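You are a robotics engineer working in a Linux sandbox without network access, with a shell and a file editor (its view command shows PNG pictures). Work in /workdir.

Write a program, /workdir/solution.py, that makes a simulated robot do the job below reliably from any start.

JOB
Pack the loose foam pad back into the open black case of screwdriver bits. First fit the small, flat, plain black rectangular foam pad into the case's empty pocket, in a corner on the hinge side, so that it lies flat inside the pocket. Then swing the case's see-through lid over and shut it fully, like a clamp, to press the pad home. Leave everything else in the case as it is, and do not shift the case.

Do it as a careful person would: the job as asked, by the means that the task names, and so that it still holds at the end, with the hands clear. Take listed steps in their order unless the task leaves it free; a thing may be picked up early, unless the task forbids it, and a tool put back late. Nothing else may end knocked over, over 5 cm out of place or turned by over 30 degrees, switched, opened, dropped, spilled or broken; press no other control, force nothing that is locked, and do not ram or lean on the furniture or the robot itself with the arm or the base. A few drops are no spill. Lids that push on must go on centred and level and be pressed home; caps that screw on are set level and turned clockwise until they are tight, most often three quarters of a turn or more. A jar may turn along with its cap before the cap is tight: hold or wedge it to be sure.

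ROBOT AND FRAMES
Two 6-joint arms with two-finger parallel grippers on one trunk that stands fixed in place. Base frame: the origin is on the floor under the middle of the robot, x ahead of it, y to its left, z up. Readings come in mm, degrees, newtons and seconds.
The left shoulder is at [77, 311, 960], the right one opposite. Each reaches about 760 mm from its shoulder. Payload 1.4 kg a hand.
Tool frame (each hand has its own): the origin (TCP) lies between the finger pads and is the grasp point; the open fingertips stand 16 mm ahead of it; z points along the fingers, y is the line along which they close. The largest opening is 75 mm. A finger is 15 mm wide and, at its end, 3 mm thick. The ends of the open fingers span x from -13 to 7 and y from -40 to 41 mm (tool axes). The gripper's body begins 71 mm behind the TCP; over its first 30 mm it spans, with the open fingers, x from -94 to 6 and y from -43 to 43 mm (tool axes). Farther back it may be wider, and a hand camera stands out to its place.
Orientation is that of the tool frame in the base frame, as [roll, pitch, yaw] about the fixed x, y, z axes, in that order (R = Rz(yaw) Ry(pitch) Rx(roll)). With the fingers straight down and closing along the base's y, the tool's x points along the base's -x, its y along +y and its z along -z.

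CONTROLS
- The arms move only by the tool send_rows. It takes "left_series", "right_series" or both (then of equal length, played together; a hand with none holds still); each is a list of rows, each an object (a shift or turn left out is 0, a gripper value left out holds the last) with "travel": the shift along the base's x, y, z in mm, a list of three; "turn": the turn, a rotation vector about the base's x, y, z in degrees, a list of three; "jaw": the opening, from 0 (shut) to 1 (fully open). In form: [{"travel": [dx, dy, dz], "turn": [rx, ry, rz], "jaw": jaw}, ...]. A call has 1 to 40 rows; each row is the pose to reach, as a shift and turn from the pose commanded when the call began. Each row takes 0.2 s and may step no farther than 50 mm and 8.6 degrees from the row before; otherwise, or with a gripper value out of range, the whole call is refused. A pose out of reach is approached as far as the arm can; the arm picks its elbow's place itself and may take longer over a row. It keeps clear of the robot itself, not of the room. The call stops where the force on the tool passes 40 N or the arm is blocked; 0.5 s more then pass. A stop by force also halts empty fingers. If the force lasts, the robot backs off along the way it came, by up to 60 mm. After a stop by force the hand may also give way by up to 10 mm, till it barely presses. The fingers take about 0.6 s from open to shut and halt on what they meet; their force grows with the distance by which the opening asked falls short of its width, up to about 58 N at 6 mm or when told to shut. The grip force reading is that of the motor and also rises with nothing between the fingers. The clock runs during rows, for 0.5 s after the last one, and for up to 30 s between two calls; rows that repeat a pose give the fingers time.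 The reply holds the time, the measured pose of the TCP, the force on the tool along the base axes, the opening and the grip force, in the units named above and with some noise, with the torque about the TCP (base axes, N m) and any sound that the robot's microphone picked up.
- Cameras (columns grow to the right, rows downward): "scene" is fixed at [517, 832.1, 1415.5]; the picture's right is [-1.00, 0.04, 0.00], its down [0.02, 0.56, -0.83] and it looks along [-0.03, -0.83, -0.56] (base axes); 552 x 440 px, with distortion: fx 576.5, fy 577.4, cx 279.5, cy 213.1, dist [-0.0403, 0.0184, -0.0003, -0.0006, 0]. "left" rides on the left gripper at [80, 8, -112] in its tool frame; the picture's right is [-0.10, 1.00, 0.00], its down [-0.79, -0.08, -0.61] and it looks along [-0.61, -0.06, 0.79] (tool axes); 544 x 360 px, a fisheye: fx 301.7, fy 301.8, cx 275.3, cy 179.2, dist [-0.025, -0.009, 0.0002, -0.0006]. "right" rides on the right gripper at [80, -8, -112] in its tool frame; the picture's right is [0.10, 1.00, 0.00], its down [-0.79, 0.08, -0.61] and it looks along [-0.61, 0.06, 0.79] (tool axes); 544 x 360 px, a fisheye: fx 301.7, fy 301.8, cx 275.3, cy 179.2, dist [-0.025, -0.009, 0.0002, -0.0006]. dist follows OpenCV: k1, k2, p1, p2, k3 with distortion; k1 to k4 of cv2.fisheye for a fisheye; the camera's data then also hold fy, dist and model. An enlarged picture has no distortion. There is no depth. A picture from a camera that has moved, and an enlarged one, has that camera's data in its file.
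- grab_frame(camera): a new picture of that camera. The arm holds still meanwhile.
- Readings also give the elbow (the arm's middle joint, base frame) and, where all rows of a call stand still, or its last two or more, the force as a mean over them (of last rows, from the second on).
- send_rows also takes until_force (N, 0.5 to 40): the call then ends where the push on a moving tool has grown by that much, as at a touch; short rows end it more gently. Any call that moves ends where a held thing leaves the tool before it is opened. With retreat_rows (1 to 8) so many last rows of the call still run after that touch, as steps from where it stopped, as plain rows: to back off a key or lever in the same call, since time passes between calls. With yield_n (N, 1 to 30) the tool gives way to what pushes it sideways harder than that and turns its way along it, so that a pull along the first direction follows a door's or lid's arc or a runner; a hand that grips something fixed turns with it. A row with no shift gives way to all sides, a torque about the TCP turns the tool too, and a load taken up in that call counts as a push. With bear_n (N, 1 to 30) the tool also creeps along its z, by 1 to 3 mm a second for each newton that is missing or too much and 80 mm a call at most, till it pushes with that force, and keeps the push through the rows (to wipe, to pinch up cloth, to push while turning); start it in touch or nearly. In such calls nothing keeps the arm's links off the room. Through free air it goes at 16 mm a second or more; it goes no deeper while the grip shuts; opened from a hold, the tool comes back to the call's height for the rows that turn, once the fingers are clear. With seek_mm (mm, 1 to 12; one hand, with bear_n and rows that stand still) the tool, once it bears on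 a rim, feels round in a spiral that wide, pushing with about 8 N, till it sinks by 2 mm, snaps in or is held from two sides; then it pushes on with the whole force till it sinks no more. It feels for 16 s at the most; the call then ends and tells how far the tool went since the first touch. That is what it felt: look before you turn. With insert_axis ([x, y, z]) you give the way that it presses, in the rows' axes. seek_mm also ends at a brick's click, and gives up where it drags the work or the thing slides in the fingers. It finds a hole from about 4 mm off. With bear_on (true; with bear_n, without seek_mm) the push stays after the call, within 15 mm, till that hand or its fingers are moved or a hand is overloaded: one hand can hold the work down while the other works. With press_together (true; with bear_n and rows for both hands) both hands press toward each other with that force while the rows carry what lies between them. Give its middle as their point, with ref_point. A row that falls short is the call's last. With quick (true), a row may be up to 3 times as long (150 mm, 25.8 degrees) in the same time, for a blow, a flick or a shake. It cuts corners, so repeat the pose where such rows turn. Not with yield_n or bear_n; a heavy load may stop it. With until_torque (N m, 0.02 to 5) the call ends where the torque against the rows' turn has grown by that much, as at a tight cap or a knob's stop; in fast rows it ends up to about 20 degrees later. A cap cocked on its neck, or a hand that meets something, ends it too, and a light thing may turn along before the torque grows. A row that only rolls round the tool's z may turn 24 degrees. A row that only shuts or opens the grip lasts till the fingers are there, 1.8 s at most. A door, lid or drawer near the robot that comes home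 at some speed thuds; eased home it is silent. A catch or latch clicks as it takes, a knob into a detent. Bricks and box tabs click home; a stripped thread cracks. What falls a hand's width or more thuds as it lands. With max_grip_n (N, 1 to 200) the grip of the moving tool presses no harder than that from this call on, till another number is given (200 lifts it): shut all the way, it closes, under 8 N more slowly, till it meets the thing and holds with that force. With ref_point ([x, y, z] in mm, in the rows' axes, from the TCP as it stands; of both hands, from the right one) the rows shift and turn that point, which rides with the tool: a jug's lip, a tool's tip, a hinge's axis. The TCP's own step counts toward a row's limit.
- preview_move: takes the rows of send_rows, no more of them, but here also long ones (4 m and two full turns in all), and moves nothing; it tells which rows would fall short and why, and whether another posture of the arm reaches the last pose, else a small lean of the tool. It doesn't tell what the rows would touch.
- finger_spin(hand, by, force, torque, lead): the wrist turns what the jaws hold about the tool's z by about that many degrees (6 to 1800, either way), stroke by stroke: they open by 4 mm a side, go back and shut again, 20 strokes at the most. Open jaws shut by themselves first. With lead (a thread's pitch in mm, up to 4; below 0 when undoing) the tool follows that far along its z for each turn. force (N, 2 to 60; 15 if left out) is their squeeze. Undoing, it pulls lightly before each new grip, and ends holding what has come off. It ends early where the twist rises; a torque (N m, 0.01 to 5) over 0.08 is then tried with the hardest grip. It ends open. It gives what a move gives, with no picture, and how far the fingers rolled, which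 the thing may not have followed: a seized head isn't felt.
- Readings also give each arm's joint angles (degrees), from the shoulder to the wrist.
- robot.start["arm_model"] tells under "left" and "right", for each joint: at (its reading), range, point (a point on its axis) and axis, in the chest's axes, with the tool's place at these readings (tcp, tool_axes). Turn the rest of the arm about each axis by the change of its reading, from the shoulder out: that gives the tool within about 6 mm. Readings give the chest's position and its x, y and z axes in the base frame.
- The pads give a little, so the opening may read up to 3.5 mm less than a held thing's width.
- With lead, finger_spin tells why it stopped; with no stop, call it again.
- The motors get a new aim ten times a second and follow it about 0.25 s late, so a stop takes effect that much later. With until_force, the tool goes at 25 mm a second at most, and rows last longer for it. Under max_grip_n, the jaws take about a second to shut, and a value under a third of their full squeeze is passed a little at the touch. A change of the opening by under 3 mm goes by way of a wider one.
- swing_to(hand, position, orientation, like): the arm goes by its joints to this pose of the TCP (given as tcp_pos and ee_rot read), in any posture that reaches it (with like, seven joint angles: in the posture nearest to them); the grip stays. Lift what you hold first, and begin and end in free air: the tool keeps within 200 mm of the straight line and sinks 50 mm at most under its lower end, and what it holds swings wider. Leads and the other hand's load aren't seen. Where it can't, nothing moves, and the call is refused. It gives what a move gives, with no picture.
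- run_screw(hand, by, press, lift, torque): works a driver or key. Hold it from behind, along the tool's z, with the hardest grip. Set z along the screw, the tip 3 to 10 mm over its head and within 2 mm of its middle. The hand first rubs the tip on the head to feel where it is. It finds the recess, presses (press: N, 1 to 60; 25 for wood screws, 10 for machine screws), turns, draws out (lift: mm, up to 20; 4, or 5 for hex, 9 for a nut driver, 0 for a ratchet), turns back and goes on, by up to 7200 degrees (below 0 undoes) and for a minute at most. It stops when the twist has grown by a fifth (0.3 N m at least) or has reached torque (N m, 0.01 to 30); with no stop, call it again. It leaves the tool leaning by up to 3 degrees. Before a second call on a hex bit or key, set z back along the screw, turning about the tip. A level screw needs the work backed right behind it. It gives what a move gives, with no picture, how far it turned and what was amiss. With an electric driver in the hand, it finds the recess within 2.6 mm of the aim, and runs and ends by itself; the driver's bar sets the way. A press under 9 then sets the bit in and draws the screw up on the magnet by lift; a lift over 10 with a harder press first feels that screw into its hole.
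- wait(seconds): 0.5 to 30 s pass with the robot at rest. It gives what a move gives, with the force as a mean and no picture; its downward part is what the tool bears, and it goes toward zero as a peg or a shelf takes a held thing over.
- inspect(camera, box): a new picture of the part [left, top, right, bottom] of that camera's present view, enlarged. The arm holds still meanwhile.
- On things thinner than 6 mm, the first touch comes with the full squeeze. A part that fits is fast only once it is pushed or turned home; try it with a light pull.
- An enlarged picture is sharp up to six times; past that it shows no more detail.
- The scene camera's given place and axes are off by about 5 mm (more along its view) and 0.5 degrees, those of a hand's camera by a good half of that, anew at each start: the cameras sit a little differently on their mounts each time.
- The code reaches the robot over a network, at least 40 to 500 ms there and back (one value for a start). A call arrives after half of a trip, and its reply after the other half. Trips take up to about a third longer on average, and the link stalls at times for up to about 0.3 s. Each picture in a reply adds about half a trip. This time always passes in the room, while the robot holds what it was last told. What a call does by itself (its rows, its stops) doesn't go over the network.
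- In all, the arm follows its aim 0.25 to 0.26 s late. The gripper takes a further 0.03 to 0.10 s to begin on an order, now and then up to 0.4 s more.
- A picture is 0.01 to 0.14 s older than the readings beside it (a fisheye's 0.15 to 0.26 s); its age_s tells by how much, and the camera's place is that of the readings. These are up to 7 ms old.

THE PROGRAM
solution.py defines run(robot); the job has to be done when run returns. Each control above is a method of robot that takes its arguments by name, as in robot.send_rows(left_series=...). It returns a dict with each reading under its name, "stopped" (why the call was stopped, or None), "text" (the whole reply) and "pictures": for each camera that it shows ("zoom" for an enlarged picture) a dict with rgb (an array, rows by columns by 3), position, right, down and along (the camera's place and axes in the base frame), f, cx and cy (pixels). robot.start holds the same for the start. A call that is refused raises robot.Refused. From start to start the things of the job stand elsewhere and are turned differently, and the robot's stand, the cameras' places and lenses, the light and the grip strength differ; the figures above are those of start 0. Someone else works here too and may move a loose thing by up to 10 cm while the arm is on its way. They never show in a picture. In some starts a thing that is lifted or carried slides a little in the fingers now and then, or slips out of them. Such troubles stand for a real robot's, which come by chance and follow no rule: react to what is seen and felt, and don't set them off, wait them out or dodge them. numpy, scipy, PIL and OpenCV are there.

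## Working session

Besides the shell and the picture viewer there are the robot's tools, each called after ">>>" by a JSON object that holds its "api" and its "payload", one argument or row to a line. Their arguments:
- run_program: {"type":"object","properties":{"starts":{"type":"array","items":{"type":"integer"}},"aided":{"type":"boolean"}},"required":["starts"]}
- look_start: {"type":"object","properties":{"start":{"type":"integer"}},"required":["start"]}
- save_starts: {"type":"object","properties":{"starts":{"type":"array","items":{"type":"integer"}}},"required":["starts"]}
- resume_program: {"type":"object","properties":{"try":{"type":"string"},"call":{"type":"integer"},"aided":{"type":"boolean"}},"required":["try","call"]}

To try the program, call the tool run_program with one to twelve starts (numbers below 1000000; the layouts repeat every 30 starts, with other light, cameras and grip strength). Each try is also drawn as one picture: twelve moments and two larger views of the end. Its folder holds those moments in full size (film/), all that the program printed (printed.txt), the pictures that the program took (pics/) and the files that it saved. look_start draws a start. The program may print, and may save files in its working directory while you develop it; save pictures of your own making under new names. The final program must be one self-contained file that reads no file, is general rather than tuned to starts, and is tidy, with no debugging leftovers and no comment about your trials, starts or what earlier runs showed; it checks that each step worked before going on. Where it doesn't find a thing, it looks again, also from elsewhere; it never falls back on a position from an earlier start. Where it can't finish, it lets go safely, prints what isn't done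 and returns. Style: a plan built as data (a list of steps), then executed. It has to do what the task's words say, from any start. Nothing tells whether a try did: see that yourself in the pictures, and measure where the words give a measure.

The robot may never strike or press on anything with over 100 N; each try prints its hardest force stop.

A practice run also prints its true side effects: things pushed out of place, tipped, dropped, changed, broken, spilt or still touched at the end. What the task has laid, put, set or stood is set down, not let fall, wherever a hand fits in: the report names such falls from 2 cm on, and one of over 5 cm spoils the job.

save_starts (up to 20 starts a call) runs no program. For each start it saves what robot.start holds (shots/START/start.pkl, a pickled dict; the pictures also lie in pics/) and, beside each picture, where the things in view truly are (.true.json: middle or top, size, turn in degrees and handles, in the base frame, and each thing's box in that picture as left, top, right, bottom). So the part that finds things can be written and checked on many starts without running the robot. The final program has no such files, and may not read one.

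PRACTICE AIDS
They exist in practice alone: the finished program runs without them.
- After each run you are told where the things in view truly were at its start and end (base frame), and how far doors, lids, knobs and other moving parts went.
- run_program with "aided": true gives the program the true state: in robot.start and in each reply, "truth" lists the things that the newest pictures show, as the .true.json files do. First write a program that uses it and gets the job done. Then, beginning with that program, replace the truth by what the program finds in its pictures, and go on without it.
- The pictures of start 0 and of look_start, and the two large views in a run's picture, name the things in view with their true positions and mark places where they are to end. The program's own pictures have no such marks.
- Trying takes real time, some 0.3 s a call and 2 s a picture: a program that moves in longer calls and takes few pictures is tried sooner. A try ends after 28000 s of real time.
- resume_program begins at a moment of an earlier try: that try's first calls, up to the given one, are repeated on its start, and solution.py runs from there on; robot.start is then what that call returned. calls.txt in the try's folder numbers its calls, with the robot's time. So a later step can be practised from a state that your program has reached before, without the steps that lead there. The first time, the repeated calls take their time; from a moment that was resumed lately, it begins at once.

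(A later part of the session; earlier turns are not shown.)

>>> {"api": "run_program", "payload": {
  "starts": [81,82,83,84,85,86,87,88,89,90,91,92]
}}

```text
start 81: the program ran to its end; ended at 285 s after 172 calls; force stops 0; side effects: none; picture: runs/047_start81/film.png
truly, at the start (base frame, mm): foam pad middle [471.0, -49.0, 724.0], turned -24.0 degrees; bit case pocket top [592.0, -90.0, 723.0], turned -90.0 degrees; bit case lid middle [657.0, -150.0, 778.0], turned to 123.8 degrees (shut 0.0, open 180.0); square bit middle [533.0, -205.0, 737.0], turned -90.0 degrees; hex bit middle [533.0, -173.0, 737.0], turned -90.0 degrees; hex bit middle [533.0, -165.0, 737.0], turned -90.0 degrees; star bit middle [533.0, -157.0, 737.0], turned -90.0 degrees; square bit middle [545.0, -189.0, 737.0], turned -90.0 degrees; hex bit middle [545.0, -181.0, 737.0], turned -90.0 degrees; hex bit middle [545.0, -173.0, 737.0], turned -90.0 degrees; hex bit middle [545.0, -165.0, 737.0], turned -90.0 degrees; star bit middle [545.0, -157.0, 737.0], turned -90.0 degrees; square bit middle [557.0, -205.0, 737.0], turned -90.0 degrees; star bit middle [545.0, -149.0, 737.0], turned -90.0 degrees; square bit middle [557.0, -197.0, 737.0], turned -90.0 degrees; square bit middle [557.0, -189.0, 737.0], turned -90.0 degrees
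truly, at the end (base frame, mm): foam pad middle [592.0, -92.0, 727.0], turned -90.0 degrees; bit case pocket top [592.0, -91.0, 723.0], turned -90.0 degrees; bit case lid middle [568.0, -151.0, 753.0], turned to -0.0 degrees (shut 0.0, open 180.0); blue brush middle [420.0, 513.0, 723.0], turned -82.0 degrees; plastic spudger middle [460.0, 510.0, 722.0], turned -94.0 degrees; alcohol pad middle [540.0, 500.0, 734.0], turned -90.0 degrees; flat bit middle [533.0, -221.0, 737.0], turned -90.0 degrees; flat bit middle [533.0, -213.0, 737.0], turned -90.0 degrees; square bit middle [533.0, -205.0, 737.0], turned -90.0 degrees; flat bit middle [545.0, -221.0, 737.0], turned -90.0 degrees; flat bit middle [545.0, -213.0, 737.0], turned -90.0 degrees; square bit middle [533.0, -197.0, 737.0], turned -90.0 degrees; square bit middle [545.0, -205.0, 737.0], turned -90.0 degrees; flat bit middle [557.0, -221.0, 737.0], turned -90.0 degrees; square bit middle [533.0, -189.0, 737.0], turned -90.0 degrees; square bit middle [545.0, -197.0, 737.0], turned -90.0 degrees
truly, parts that move: bit case lid turns from 0 (shut) to 180 (open) degrees: 123.8 at the start, -0 to 123.9 on the way, -0 at the end
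bring the pad to the case: the pad is not where it should be
grip the pad: the pad is not where it should be

start 82: the program ran to its end; ended at 159 s after 115 calls; force stops 0; side effects: none; picture: runs/047_start82/film.png
truly, at the start (base frame, mm): foam pad middle [423.0, 47.0, 724.0], turned -133.0 degrees; bit case pocket top [542.0, -90.0, 723.0], turned -90.0 degrees; bit case lid middle [607.0, -150.0, 778.0], turned to 123.8 degrees (shut 0.0, open 180.0); bit case middle [521.0, -160.0, 731.0], turned -90.0 degrees; small opening pick middle [490.0, -89.0, 733.0], turned -90.0 degrees; bit magnetiser middle [497.0, -90.0, 727.0], turned -90.0 degrees; power adapter middle [625.0, -150.0, 749.0], turned 0.0 degrees
truly, at the end (base frame, mm): foam pad middle [542.0, -90.0, 727.0], turned 90.0 degrees; bit case pocket top [543.0, -90.0, 723.0], turned -90.0 degrees; bit case lid middle [519.0, -150.0, 753.0], turned to -0.0 degrees (shut 0.0, open 180.0); blue brush middle [370.0, 513.0, 723.0], turned -82.0 degrees; plastic spudger middle [410.0, 510.0, 722.0], turned -94.0 degrees; alcohol pad middle [490.0, 500.0, 734.0], turned -90.0 degrees; flat bit middle [483.0, -221.0, 737.0], turned -90.0 degrees; flat bit middle [483.0, -213.0, 737.0], turned -90.0 degrees; flat bit middle [495.0, -221.0, 737.0], turned -90.0 degrees; square bit middle [483.0, -205.0, 737.0], turned -90.0 degrees; flat bit middle [495.0, -213.0, 737.0], turned -90.0 degrees; square bit middle [483.0, -197.0, 737.0], turned -90.0 degrees; flat bit middle [508.0, -221.0, 737.0], turned -90.0 degrees; square bit middle [495.0, -205.0, 737.0], turned -90.0 degrees; square bit middle [483.0, -189.0, 737.0], turned -90.0 degrees; flat bit middle [508.0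, -213.0, 737.0], turned -90.0 degrees
truly, parts that move: bit case lid turns from 0 (shut) to 180 (open) degrees: 123.8 at the start, -0 to 123.8 on the way, -0 at the end
grip the pad: the pad is not where it should be

start 83: the program ran to its end; ended at 141 s after 111 calls; force stops 0; side effects: none; picture: runs/047_start83/film.png
truly, at the start (base frame, mm): foam pad middle [444.0, 140.0, 724.0], turned 76.0 degrees; bit case pocket top [492.0, -90.0, 723.0], turned -90.0 degrees; bit case lid middle [557.0, -150.0, 778.0], turned to 123.8 degrees (shut 0.0, open 180.0); blue brush middle [320.0, 513.0, 723.0], turned -82.0 degrees; plastic spudger middle [360.0, 510.0, 722.0], turned -94.0 degrees; alcohol pad middle [440.0, 500.0, 734.0], turned -90.0 degrees; small opening pick middle [440.0, -89.0, 733.0], turned -90.0 degrees; bit case middle [471.0, -160.0, 731.0], turned -90.0 degrees; bit magnetiser middle [447.0, -90.0, 727.0], turned -90.0 degrees; power adapter middle [575.0, -150.0, 749.0], turned 0.0 degrees; microfibre cloth middle [374.0, 698.0, 721.0]
truly, at the end (base frame, mm): foam pad middle [491.0, -90.0, 727.0], turned 89.0 degrees; bit case pocket top [492.0, -90.0, 723.0], turned -90.0 degrees; bit case lid middle [468.0, -150.0, 753.0], turned to -0.0 degrees (shut 0.0, open 180.0); blue brush middle [320.0, 513.0, 723.0], turned -82.0 degrees; plastic spudger middle [360.0, 510.0, 722.0], turned -94.0 degrees; alcohol pad middle [440.0, 500.0, 734.0], turned -90.0 degrees; flat bit middle [433.0, -221.0, 737.0], turned -90.0 degrees; flat bit middle [433.0, -213.0, 737.0], turned -90.0 degrees; flat bit middle [445.0, -221.0, 737.0], turned -90.0 degrees; square bit middle [433.0, -205.0, 737.0],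 turned -90.0 degrees; flat bit middle [445.0, -213.0, 737.0], turned -90.0 degrees; flat bit middle [457.0, -221.0, 737.0], turned -90.0 degrees; square bit middle [433.0, -197.0, 737.0], turned -90.0 degrees; square bit middle [445.0, -205.0, 737.0], turned -90.0 degrees; flat bit middle [457.0, -213.0, 737.0], turned -90.0 degrees; flat bit middle [470.0, -221.0, 737.0], turned -90.0 degrees
truly, parts that move: bit case lid turns from 0 (shut) to 180 (open) degrees: 123.8 at the start, -0 to 123.9 on the way, -0 at the end

start 84: the program ran to its end; ended at 170 s after 116 calls; force stops 0; side effects: none; picture: runs/047_start84/film.png
truly, at the start (base frame, mm): foam pad middle [392.0, 86.0, 724.0], turned -53.0 degrees; bit case pocket top [492.0, -90.0, 723.0], turned -90.0 degrees; bit case lid middle [557.0, -150.0, 778.0], turned to 123.8 degrees (shut 0.0, open 180.0); bit case middle [471.0, -160.0, 731.0], turned -90.0 degrees; small opening pick middle [440.0, -89.0, 733.0], turned -90.0 degrees; bit magnetiser middle [447.0, -90.0, 727.0], turned -90.0 degrees; power adapter middle [575.0, -150.0, 749.0], turned 0.0 degrees
truly, at the end (base frame, mm): foam pad middle [491.0, -90.0, 727.0], turned -90.0 degrees; bit case pocket top [492.0, -90.0, 723.0], turned -90.0 degrees; bit case lid middle [468.0, -150.0, 753.0], turned to -0.0 degrees (shut 0.0, open 180.0); blue brush middle [320.0, 513.0, 723.0], turned -82.0 degrees; plastic spudger middle [360.0, 510.0, 722.0], turned -94.0 degrees; alcohol pad middle [440.0, 500.0, 734.0], turned -90.0 degrees; flat bit middle [433.0, -221.0, 737.0], turned -90.0 degrees; flat bit middle [433.0, -213.0, 737.0], turned -90.0 degrees; flat bit middle [445.0, -221.0, 737.0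], turned -90.0 degrees; square bit middle [433.0, -205.0, 737.0], turned -90.0 degrees; flat bit middle [445.0, -213.0, 737.0], turned -90.0 degrees; flat bit middle [457.0, -221.0, 737.0], turned -90.0 degrees; square bit middle [433.0, -197.0, 737.0], turned -90.0 degrees; square bit middle [445.0, -205.0, 737.0], turned -90.0 degrees; flat bit middle [457.0, -213.0, 737.0], turned -90.0 degrees; flat bit middle [470.0, -221.0, 737.0], turned -90.0 degrees
truly, parts that move: bit case lid turns from 0 (shut) to 180 (open) degrees: 123.8 at the start, -0 to 123.8 on the way, -0 at the end
grip the pad: the pad is not where it should be

start 85: the program ran to its end; ended at 128 s after 95 calls; force stops 0; side effects: none; picture: runs/047_start85/film.png
truly, at the start (base frame, mm): foam pad middle [462.0, 135.0, 724.0], turned 91.0 degrees; bit case pocket top [492.0, -40.0, 723.0], turned -90.0 degrees; bit case lid middle [557.0, -100.0, 778.0], turned to 123.8 degrees (shut 0.0, open 180.0); small opening pick middle [440.0, -39.0, 733.0], turned -90.0 degrees; bit case middle [471.0, -110.0, 731.0], turned -90.0 degrees; bit magnetiser middle [447.0, -40.0, 727.0], turned -90.0 degrees; power adapter middle [575.0, -100.0, 749.0], turned 0.0 degrees
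truly, at the end (base frame, mm): foam pad middle [492.0, -39.0, 727.0], turned 90.0 degrees; bit case pocket top [492.0, -40.0, 723.0], turned -90.0 degrees; bit case lid middle [469.0, -100.0, 753.0], turned to -0.0 degrees (shut 0.0, open 180.0); blue brush middle [320.0, 563.0, 723.0], turned -82.0 degrees; plastic spudger middle [360.0, 560.0, 722.0], turned -94.0 degrees; alcohol pad middle [440.0, 550.0, 734.0], turned -90.0 degrees; flat bit middle [433.0, -171.0, 737.0], turned -90.0 degrees; flat bit middle [445.0, -171.0, 737.0], turned -90.0 degrees; flat bit middle [433.0, -163.0, 737.0], turned -90.0 degrees; flat bit middle [445.0, -163.0, 737.0], turned -90.0 degrees; flat bit middle [457.0, -171.0, 737.0], turned -90.0 degrees; square bit middle [433.0, -155.0, 737.0], turned -90.0 degrees; flat bit middle [457.0, -163.0, 737.0], turned -90.0 degrees; square bit middle [445.0, -155.0, 737.0], turned -90.0 degrees; flat bit middle [470.0, -171.0, 737.0], turned -90.0 degrees; square bit middle [433.0, -147.0, 737.0], turned -90.0 degrees
truly, parts that move: bit case lid turns from 0 (shut) to 180 (open) degrees: 123.8 at the start, -0 to 123.8 on the way, -0 at the end

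start 86: the program ran to its end; ended at 140 s after 108 calls; force stops 0; side effects: none; picture: runs/047_start86/film.png
truly, at the start (base frame, mm): foam pad middle [500.0, 116.0, 724.0], turned 173.0 degrees; bit case pocket top [492.0, -90.0, 723.0], turned -90.0 degrees; bit case lid middle [557.0, -150.0, 778.0], turned to 123.8 degrees (shut 0.0, open 180.0); bit case middle [471.0, -160.0, 731.0], turned -90.0 degrees; small opening pick middle [440.0, -89.0, 733.0], turned -90.0 degrees; bit magnetiser middle [447.0, -90.0, 727.0], turned -90.0 degrees; blue brush middle [320.0, 513.0, 723.0], turned -82.0 degrees; plastic spudger middle [360.0, 510.0, 722.0], turned -94.0 degrees; power adapter middle [575.0, -150.0, 749.0], turned 0.0 degrees; alcohol pad middle [440.0, 500.0, 734.0], turned -90.0 degrees; microfibre cloth middle [374.0, 698.0, 721.0]
truly, at the end (base frame, mm): foam pad middle [492.0, -98.0, 727.0], turned 91.0 degrees; bit case pocket top [492.0, -99.0, 723.0], turned -90.0 degrees; bit case lid middle [468.0, -159.0, 753.0], turned to -0.0 degrees (shut 0.0, open 180.0); blue brush middle [320.0, 513.0, 723.0], turned -82.0 degrees; plastic spudger middle [360.0, 510.0, 722.0], turned -94.0 degrees; alcohol pad middle [440.0, 500.0, 734.0], turned -90.0 degrees; flat bit middle [432.0, -229.0, 737.0], turned -90.0 degrees; flat bit middle [432.0, -221.0, 737.0], turned -90.0 degrees; flat bit middle [444.0, -230.0, 737.0], turned -89.0 degrees; square bit middle [432.0, -214.0, 737.0], turned -90.0 degrees; flat bit middle [444.0, -221.0, 737.0], turned -90.0 degrees; flat bit middle [456.0, -230.0, 737.0], turned -90.0 degrees; square bit middle [432.0, -206.0, 737.0], turned -90.0 degrees; square bit middle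 [444.0, -214.0, 737.0], turned -90.0 degrees; flat bit middle [456.0, -222.0, 737.0], turned -90.0 degrees; flat bit middle [469.0, -229.0, 737.0], turned -89.0 degrees
truly, parts that move: bit case lid turns from 0 (shut) to 180 (open) degrees: 123.8 at the start, -0 to 124.4 on the way, -0 at the end; near controller left stick turns from -22 (shut) to 22 (open) degrees: -0 at the start, -0 to -0 on the way, -0 at the end

start 87: the program ran to its end; ended at 298 s after 167 calls; force stops 0; side effects: none; picture: runs/047_start87/film.png
truly, at the start (base frame, mm): foam pad middle [505.0, 161.0, 724.0], turned -118.0 degrees; bit case pocket top [542.0, -40.0, 723.0], turned -90.0 degrees; bit case lid middle [607.0, -100.0, 778.0], turned to 123.8 degrees (shut 0.0, open 180.0); blue brush middle [370.0, 563.0, 723.0], turned -82.0 degrees; plastic spudger middle [410.0, 560.0, 722.0], turned -94.0 degrees; alcohol pad middle [490.0, 550.0, 734.0], turned -90.0 degrees; bit case middle [521.0, -110.0, 731.0], turned -90.0 degrees; small opening pick middle [490.0, -39.0, 733.0], turned -90.0 degrees; bit magnetiser middle [497.0, -40.0, 727.0], turned -90.0 degrees; microfibre cloth middle [424.0, 748.0, 721.0]; power adapter middle [625.0, -100.0, 749.0], turned 0.0 degrees
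truly, at the end (base frame, mm): foam pad middle [545.0, -44.0, 727.0], turned -92.0 degrees; bit case pocket top [544.0, -44.0, 723.0], turned -91.0 degrees; bit case lid middle [519.0, -103.0, 753.0], turned to -0.0 degrees (shut 0.0, open 180.0); blue brush middle [370.0, 563.0, 723.0], turned -82.0 degrees; plastic spudger middle [410.0, 560.0, 722.0], turned -94.0 degrees; alcohol pad middle [490.0, 550.0, 734.0], turned -90.0 degrees; flat bit middle [483.0, -174.0, 737.0], turned -91.0 degrees; flat bit middle [483.0, -166.0, 737.0], turned -91.0 degrees; flat bit middle [495.0, -174.0, 737.0], turned -91.0 degrees; square bit middle [483.0, -157.0, 737.0], turned -91.0 degrees; flat bit middle [495.0, -166.0, 737.0], turned -91.0 degrees; flat bit middle [507.0, -174.0, 737.0], turned -91.0 degrees; square bit middle [483.0, -149.0, 737.0], turned -91.0 degrees; square bit middle [495.0, -158.0, 737.0], turned -91.0 degrees; flat bit middle [507.0, -166.0, 737.0], turned -91.0 degrees; flat bit middle [519.0, -174.0, 737.0], turned -91.0 degrees
truly, parts that move: bit case lid turns from 0 (shut) to 180 (open) degrees: 123.8 at the start, -0 to 123.8 on the way, -0 at the end
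lower the pad into the pocket: the hand was stopped on its way
bring the pad to the case: the pad has slipped out
find the pad: no camera shows the pad

start 88: the program ran to its end; ended at 138 s after 89 calls; force stops 0; side effects: none; picture: runs/047_start88/film.png
truly, at the start (base frame, mm): foam pad middle [329.0, 181.0, 724.0], turned 135.0 degrees; bit case pocket top [492.0, 10.0, 723.0], turned -90.0 degrees; bit case lid middle [557.0, -50.0, 778.0], turned to 123.8 degrees (shut 0.0, open 180.0); bit case middle [471.0, -60.0, 731.0], turned -90.0 degrees; small opening pick middle [440.0, 11.0, 733.0], turned -90.0 degrees; bit magnetiser middle [447.0, 10.0, 727.0], turned -90.0 degrees; power adapter middle [575.0, -50.0, 749.0], turned 0.0 degrees
truly, at the end (base frame, mm): foam pad middle [491.0, 10.0, 727.0], turned 90.0 degrees; bit case pocket top [492.0, 10.0, 723.0], turned -90.0 degrees; bit case lid middle [469.0, -50.0, 753.0], turned to -0.0 degrees (shut 0.0, open 180.0); plastic spudger middle [360.0, 610.0, 722.0], turned -94.0 degrees; alcohol pad middle [440.0, 600.0, 734.0], turned -90.0 degrees; flat bit middle [433.0, -121.0, 737.0], turned -90.0 degrees; flat bit middle [445.0, -121.0, 737.0], turned -90.0 degrees; solid state drive middle [420.0, -700.0, 727.0], turned -92.0 degrees; flat bit middle [433.0, -113.0, 737.0], turned -90.0 degrees; flat bit middle [457.0, -121.0, 737.0], turned -90.0 degrees; flat bit middle [445.0, -113.0, 737.0], turned -90.0 degrees; square bit middle [433.0, -105.0, 737.0], turned -90.0 degrees; flat bit middle [470.0, -121.0, 737.0], turned -90.0 degrees; flat bit middle [457.0, -113.0, 737.0], turned -90.0 degrees; square bit middle [445.0, -105.0, 737.0], turned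 -90.0 degrees; square bit middle [433.0, -97.0, 737.0], turned -90.0 degrees
truly, parts that move: bit case lid turns from 0 (shut) to 180 (open) degrees: 123.8 at the start, -0 to 123.8 on the way, -0 at the end

start 89: the program ran to its end; ended at 182 s after 99 calls; force stops 0; side effects: none; picture: runs/047_start89/film.png
truly, at the start (base frame, mm): foam pad middle [395.0, 52.0, 724.0], turned 108.0 degrees; bit case pocket top [542.0, -40.0, 723.0], turned -90.0 degrees; bit case lid middle [607.0, -100.0, 778.0], turned to 123.8 degrees (shut 0.0, open 180.0); bit case middle [521.0, -110.0, 731.0], turned -90.0 degrees; small opening pick middle [490.0, -39.0, 733.0], turned -90.0 degrees; bit magnetiser middle [497.0, -40.0, 727.0], turned -90.0 degrees; power adapter middle [625.0, -100.0, 749.0], turned 0.0 degrees
truly, at the end (base frame, mm): foam pad middle [541.0, -39.0, 727.0], turned 90.0 degrees; bit case pocket top [542.0, -39.0, 723.0], turned -90.0 degrees; bit case lid middle [518.0, -99.0, 753.0], turned to -0.0 degrees (shut 0.0, open 180.0); blue brush middle [370.0, 563.0, 723.0], turned -82.0 degrees; plastic spudger middle [410.0, 560.0, 722.0], turned -94.0 degrees; alcohol pad middle [490.0, 550.0, 734.0], turned -90.0 degrees; flat bit middle [483.0, -169.0, 737.0], turned -90.0 degrees; flat bit middle [483.0, -161.0, 737.0], turned -90.0 degrees; flat bit middle [495.0, -169.0, 737.0], turned -90.0 degrees; square bit middle [483.0, -153.0, 737.0], turned -90.0 degrees; flat bit middle [495.0, -161.0, 737.0], turned -90.0 degrees; flat bit middle [507.0, -169.0, 737.0], turned -90.0 degrees; square bit middle [483.0, -145.0, 737.0], turned -90.0 degrees; square bit middle [495.0, -153.0, 737.0],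 turned -90.0 degrees; flat bit middle [507.0, -161.0, 737.0], turned -90.0 degrees; flat bit middle [520.0, -169.0, 737.0], turned -90.0 degrees
truly, parts that move: bit case lid turns from 0 (shut) to 180 (open) degrees: 123.8 at the start, -0 to 123.9 on the way, -0 at the end

start 90: the program ran to its end; ended at 209 s after 132 calls; force stops 0; side effects: none; picture: runs/047_start90/film.png
truly, at the start (base frame, mm): foam pad middle [560.0, 192.0, 724.0], turned -134.0 degrees; bit case pocket top [592.0, -40.0, 723.0], turned -90.0 degrees; bit case lid middle [657.0, -100.0, 778.0], turned to 123.8 degrees (shut 0.0, open 180.0); blue brush middle [420.0, 563.0, 723.0], turned -82.0 degrees; plastic spudger middle [460.0, 560.0, 722.0], turned -94.0 degrees; alcohol pad middle [540.0, 550.0, 734.0], turned -90.0 degrees; microfibre cloth middle [474.0, 748.0, 721.0]; small opening pick middle [540.0, -39.0, 733.0], turned -90.0 degrees; bit case middle [571.0, -110.0, 731.0], turned -90.0 degrees; bit magnetiser middle [547.0, -40.0, 727.0], turned -90.0 degrees
truly, at the end (base frame, mm): foam pad middle [592.0, -41.0, 727.0], turned -90.0 degrees; bit case pocket top [593.0, -40.0, 723.0], turned -90.0 degrees; bit case lid middle [569.0, -100.0, 753.0], turned to -0.0 degrees (shut 0.0, open 180.0); blue brush middle [420.0, 563.0, 723.0], turned -82.0 degrees; plastic spudger middle [460.0, 560.0, 722.0], turned -94.0 degrees; alcohol pad middle [540.0, 550.0, 734.0], turned -90.0 degrees; flat bit middle [533.0, -170.0, 737.0], turned -90.0 degrees; flat bit middle [533.0, -162.0, 737.0], turned -90.0 degrees; flat bit middle [546.0, -170.0, 737.0], turned -90.0 degrees; square bit middle [533.0, -154.0, 737.0], turned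 -90.0 degrees; flat bit middle [546.0, -162.0, 737.0], turned -90.0 degrees; square bit middle [533.0, -146.0, 737.0], turned -90.0 degrees; flat bit middle [558.0, -171.0, 737.0], turned -90.0 degrees; square bit middle [546.0, -154.0, 737.0], turned -90.0 degrees; square bit middle [533.0, -138.0, 737.0], turned -90.0 degrees; flat bit middle [558.0, -163.0, 737.0], turned -90.0 degrees
truly, parts that move: bit case lid turns from 0 (shut) to 180 (open) degrees: 123.8 at the start, -0 to 123.8 on the way, -0 at the end
bring the pad to the case: the pad needs another grip

start 91: the program ran to its end; ended at 165 s after 108 calls; force stops 0; side effects: none; picture: runs/047_start91/film.png
truly, at the start (base frame, mm): foam pad middle [486.0, 39.0, 724.0], turned 153.0 degrees; bit case pocket top [542.0, -40.0, 723.0], turned -90.0 degrees; bit case lid middle [607.0, -100.0, 778.0], turned to 123.8 degrees (shut 0.0, open 180.0); star bit middle [508.0, -99.0, 737.0], turned -90.0 degrees; small opening pick middle [490.0, -39.0, 733.0], turned -90.0 degrees; bit case middle [521.0, -110.0, 731.0], turned -90.0 degrees; star bit middle [532.0, -107.0, 737.0], turned -90.0 degrees; bit magnetiser middle [497.0, -40.0, 727.0], turned -90.0 degrees; hex bit middle [544.0, -131.0, 737.0], turned -90.0 degrees; hex bit middle [544.0, -123.0, 737.0], turned -90.0 degrees; star bit middle [532.0, -91.0, 737.0], turned -90.0 degrees; star bit middle [544.0, -99.0, 737.0], turned -90.0 degrees; hex bit middle [556.0, -115.0, 737.0], turned -90.0 degrees; cross bit middle [544.0, -83.0, 737.0], turned -90.0 degrees; star bit middle [556.0, -91.0, 737.0], turned -90.0 degrees; cross bit middle [544.0, -67.0, 737.0], turned -90.0 degrees
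truly, at the end (base frame, mm): foam pad middle [542.0, -42.0, 727.0], turned 90.0 degrees; bit case pocket top [543.0, -41.0, 723.0], turned -90.0 degrees; bit case lid middle [519.0, -101.0, 753.0], turned to -0.0 degrees (shut 0.0, open 180.0); blue brush middle [370.0, 563.0, 723.0], turned -82.0 degrees; plastic spudger middle [410.0, 560.0, 722.0], turned -94.0 degrees; alcohol pad middle [490.0, 550.0, 734.0], turned -90.0 degrees; flat bit middle [483.0, -171.0, 737.0], turned -90.0 degrees; flat bit middle [483.0, -163.0, 737.0], turned -90.0 degrees; flat bit middle [495.0, -171.0, 737.0], turned -90.0 degrees; square bit middle [483.0, -155.0, 737.0], turned -90.0 degrees; flat bit middle [495.0, -163.0, 737.0], turned -90.0 degrees; flat bit middle [507.0, -172.0, 737.0], turned -90.0 degrees; square bit middle [483.0, -147.0, 737.0], turned -90.0 degrees; square bit middle [495.0, -155.0, 737.0], turned -90.0 degrees; flat bit middle [507.0, -164.0, 737.0], turned -90.0 degrees; flat bit middle [520.0, -172.0, 737.0], turned -90.0 degrees
truly, parts that move: bit case lid turns from 0 (shut) to 180 (open) degrees: 123.8 at the start, -0 to 123.8 on the way, -0 at the end

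start 92: the program ran to its end; ended at 359 s after 153 calls; force stops 0; side effects: none; picture: runs/047_start92/film.png
truly, at the start (base frame, mm): foam pad middle [555.0, 242.0, 724.0], turned 47.0 degrees; bit case pocket top [542.0, -40.0, 723.0], turned -90.0 degrees; bit case lid middle [607.0, -100.0, 778.0], turned to 123.8 degrees (shut 0.0, open 180.0); bit case middle [521.0, -110.0, 731.0], turned -90.0 degrees; small opening pick middle [490.0, -39.0, 733.0], turned -90.0 degrees; bit magnetiser middle [497.0, -40.0, 727.0], turned -90.0 degrees; power adapter middle [625.0, -100.0, 749.0], turned 0.0 degrees
truly, at the end (base frame, mm): foam pad middle [544.0, -41.0, 727.0], turned 90.0 degrees; bit case pocket top [542.0, -40.0, 723.0], turned -90.0 degrees; bit case lid middle [519.0, -100.0, 753.0], turned to -0.0 degrees (shut 0.0, open 180.0); blue brush middle [370.0, 563.0, 723.0], turned -82.0 degrees; plastic spudger middle [410.0, 560.0, 722.0], turned -94.0 degrees; alcohol pad middle [490.0, 550.0, 734.0], turned -90.0 degrees; flat bit middle [483.0, -171.0, 737.0], turned -90.0 degrees; flat bit middle [483.0, -163.0, 737.0], turned -90.0 degrees; flat bit middle [495.0, -171.0, 737.0], turned -90.0 degrees; square bit middle [483.0, -155.0, 737.0], turned -90.0 degrees; flat bit middle [495.0, -163.0, 737.0], turned -90.0 degrees; flat bit middle [507.0, -171.0, 737.0], turned -90.0 degrees; square bit middle [483.0, -147.0, 737.0], turned -90.0 degrees; square bit middle [495.0, -155.0, 737.0], turned -90.0 degrees; flat bit middle [507.0, -163.0, 737.0], turned -90.0 degrees; flat bit middle [520.0, -171.0, 737.0], turned -90.0 degrees
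truly, parts that move: bit case lid turns from 0 (shut) to 180 (open) degrees: 123.8 at the start, -0 to 123.8 on the way, -0 at the end
```

```bash
cd /workdir; ls; ls runs | tail -15; cmp final.py solution.py && echo same; cat t51.py; cat runs/047_start86/printed.txt; ls runs/047_start86 runs/047_start86/pics
```

```text
__pycache__
a0.txt
a1.txt
bak
build.py
caseset.pkl
dev.py
devsol.py
drops.json
dropsol.py
ed.py
exp_grasp.py
final.py
fit1.pkl
fit1.py
fit2.pkl
fit2.py
kin.py
lib.py
locks
mkset.py
mkset.txt
mont.py
pics
runs
shift.py
shots
show.py
solution.py
src
start0
summ.py
t1.py
t10.py
t11.py
t12.py
t13.py
t14.py
t15.py
t16.py
t17.py
t18.py
t19.py
t2.py
t20.py
t21.py
t22.py
t23.py
t24.py
t25.py
t26.py
t27.py
t28.py
t29.py
t3.py
t30.py
t31.py
t32.py
t33.py
t34.py
t35.py
t36.py
t37.py
t38.py
t39.py
t4.py
t40.py
t41.py
t42.py
t43.py
t44.py
t45.py
t46.py
t47.py
t48.py
t49.py
t5.py
t50.py
t51.py
t6.py
t7.py
t8.py
t9.py
unused.py
046_start57
046_start63
046_start78
047_start81
047_start82
047_start83
047_start84
047_start85
047_start86
047_start87
047_start88
047_start89
047_start90
047_start91
047_start92
same
from lib import *
d='runs/045_start78/pics/'
for n in (6,121,194):
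    v=View(pic(d+'%03d_zoom'%n));g=Pose([542,10,720])
    steps=np.arange(-1,2)*8
    fits=case_fits(v,[g.shifted(s) for s in grid(steps,steps,[0])],.7,[(case_outline,[14,10,7,5,3]),(case_details,[4,3,2,1.5,1])])
    p,s=fits[0];ray=p.pos-v.camera.pos
    print(n,p.pos,'on table',v.camera.pos+ray*(720-v.camera.pos[2])/ray[2],round(p.heading,1),round(s,2))
st=None
for n in (51,56,60,64,67,74,82,89,99,103,156,159,162,165,172,179,186):
    v=View(pic(d+'%03d_zoom'%n))
    if st is None:
        steps=np.arange(-2,3)*10
        st=case_fits(v,[Pose([542,10,720]).shifted(s) for s in grid(steps,steps,[0,-10,10])],4,[(case_outline,[14,10,7,5,3]),(case_details,[4,3,2,1.5,1])])[0][0]
    steps=np.arange(-1,2)*5
    p,s=case_fits(v,[st.shifted(s) for s in grid(steps,steps,steps)],4,[(case_details,[5,4,3,2,1.5,1])])[0]
    print(n,p.pos,round(s,2))
runs/047_start86:
calls.txt
film
film.png
pics
printed.txt
solution.py

runs/047_start86/pics:
000_left.json
000_left.png
000_right.json
000_right.png
000_scene.json
000_scene.png
001_right.json
001_right.png
002_zoom.json
002_zoom.png
003_left.json
003_left.png
004_zoom.json
004_zoom.png
005_scene.json
005_scene.png
006_zoom.json
006_zoom.png
007_scene.json
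007_scene.png
008_zoom.json
008_zoom.png
015_right.json
015_right.png
016_zoom.json
016_zoom.png
017_right.json
017_right.png
018_zoom.json
018_zoom.png
021_right.json
021_right.png
022_zoom.json
022_zoom.png
025_right.json
025_right.png
026_zoom.json
026_zoom.png
032_right.json
032_right.png
033_zoom.json
033_zoom.png
037_right.json
037_right.png
038_zoom.json
038_zoom.png
041_right.json
041_right.png
042_zoom.json
042_zoom.png
049_right.json
049_right.png
050_zoom.json
050_zoom.png
054_right.json
054_right.png
055_zoom.json
055_zoom.png
059_right.json
059_right.png
060_zoom.json
060_zoom.png
061_zoom.json
061_zoom.png
064_right.json
064_right.png
065_zoom.json
065_zoom.png
067_right.json
067_right.png
068_zoom.json
068_zoom.png
070_right.json
070_right.png
071_zoom.json
071_zoom.png
074_right.json
074_right.png
075_zoom.json
075_zoom.png
081_right.json
081_right.png
082_zoom.json
082_zoom.png
083_right.json
083_right.png
084_zoom.json
084_zoom.png
085_right.json
085_right.png
086_zoom.json
086_zoom.png
092_right.json
092_right.png
093_zoom.json
093_zoom.png
099_right.json
099_right.png
100_zoom.json
100_zoom.png
108_scene.json
108_scene.png
109_zoom.json
109_zoom.png
114_right.json
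114_right.png
115_zoom.json
115_zoom.png
116_right.json
116_right.png
117_zoom.json
117_zoom.png
```

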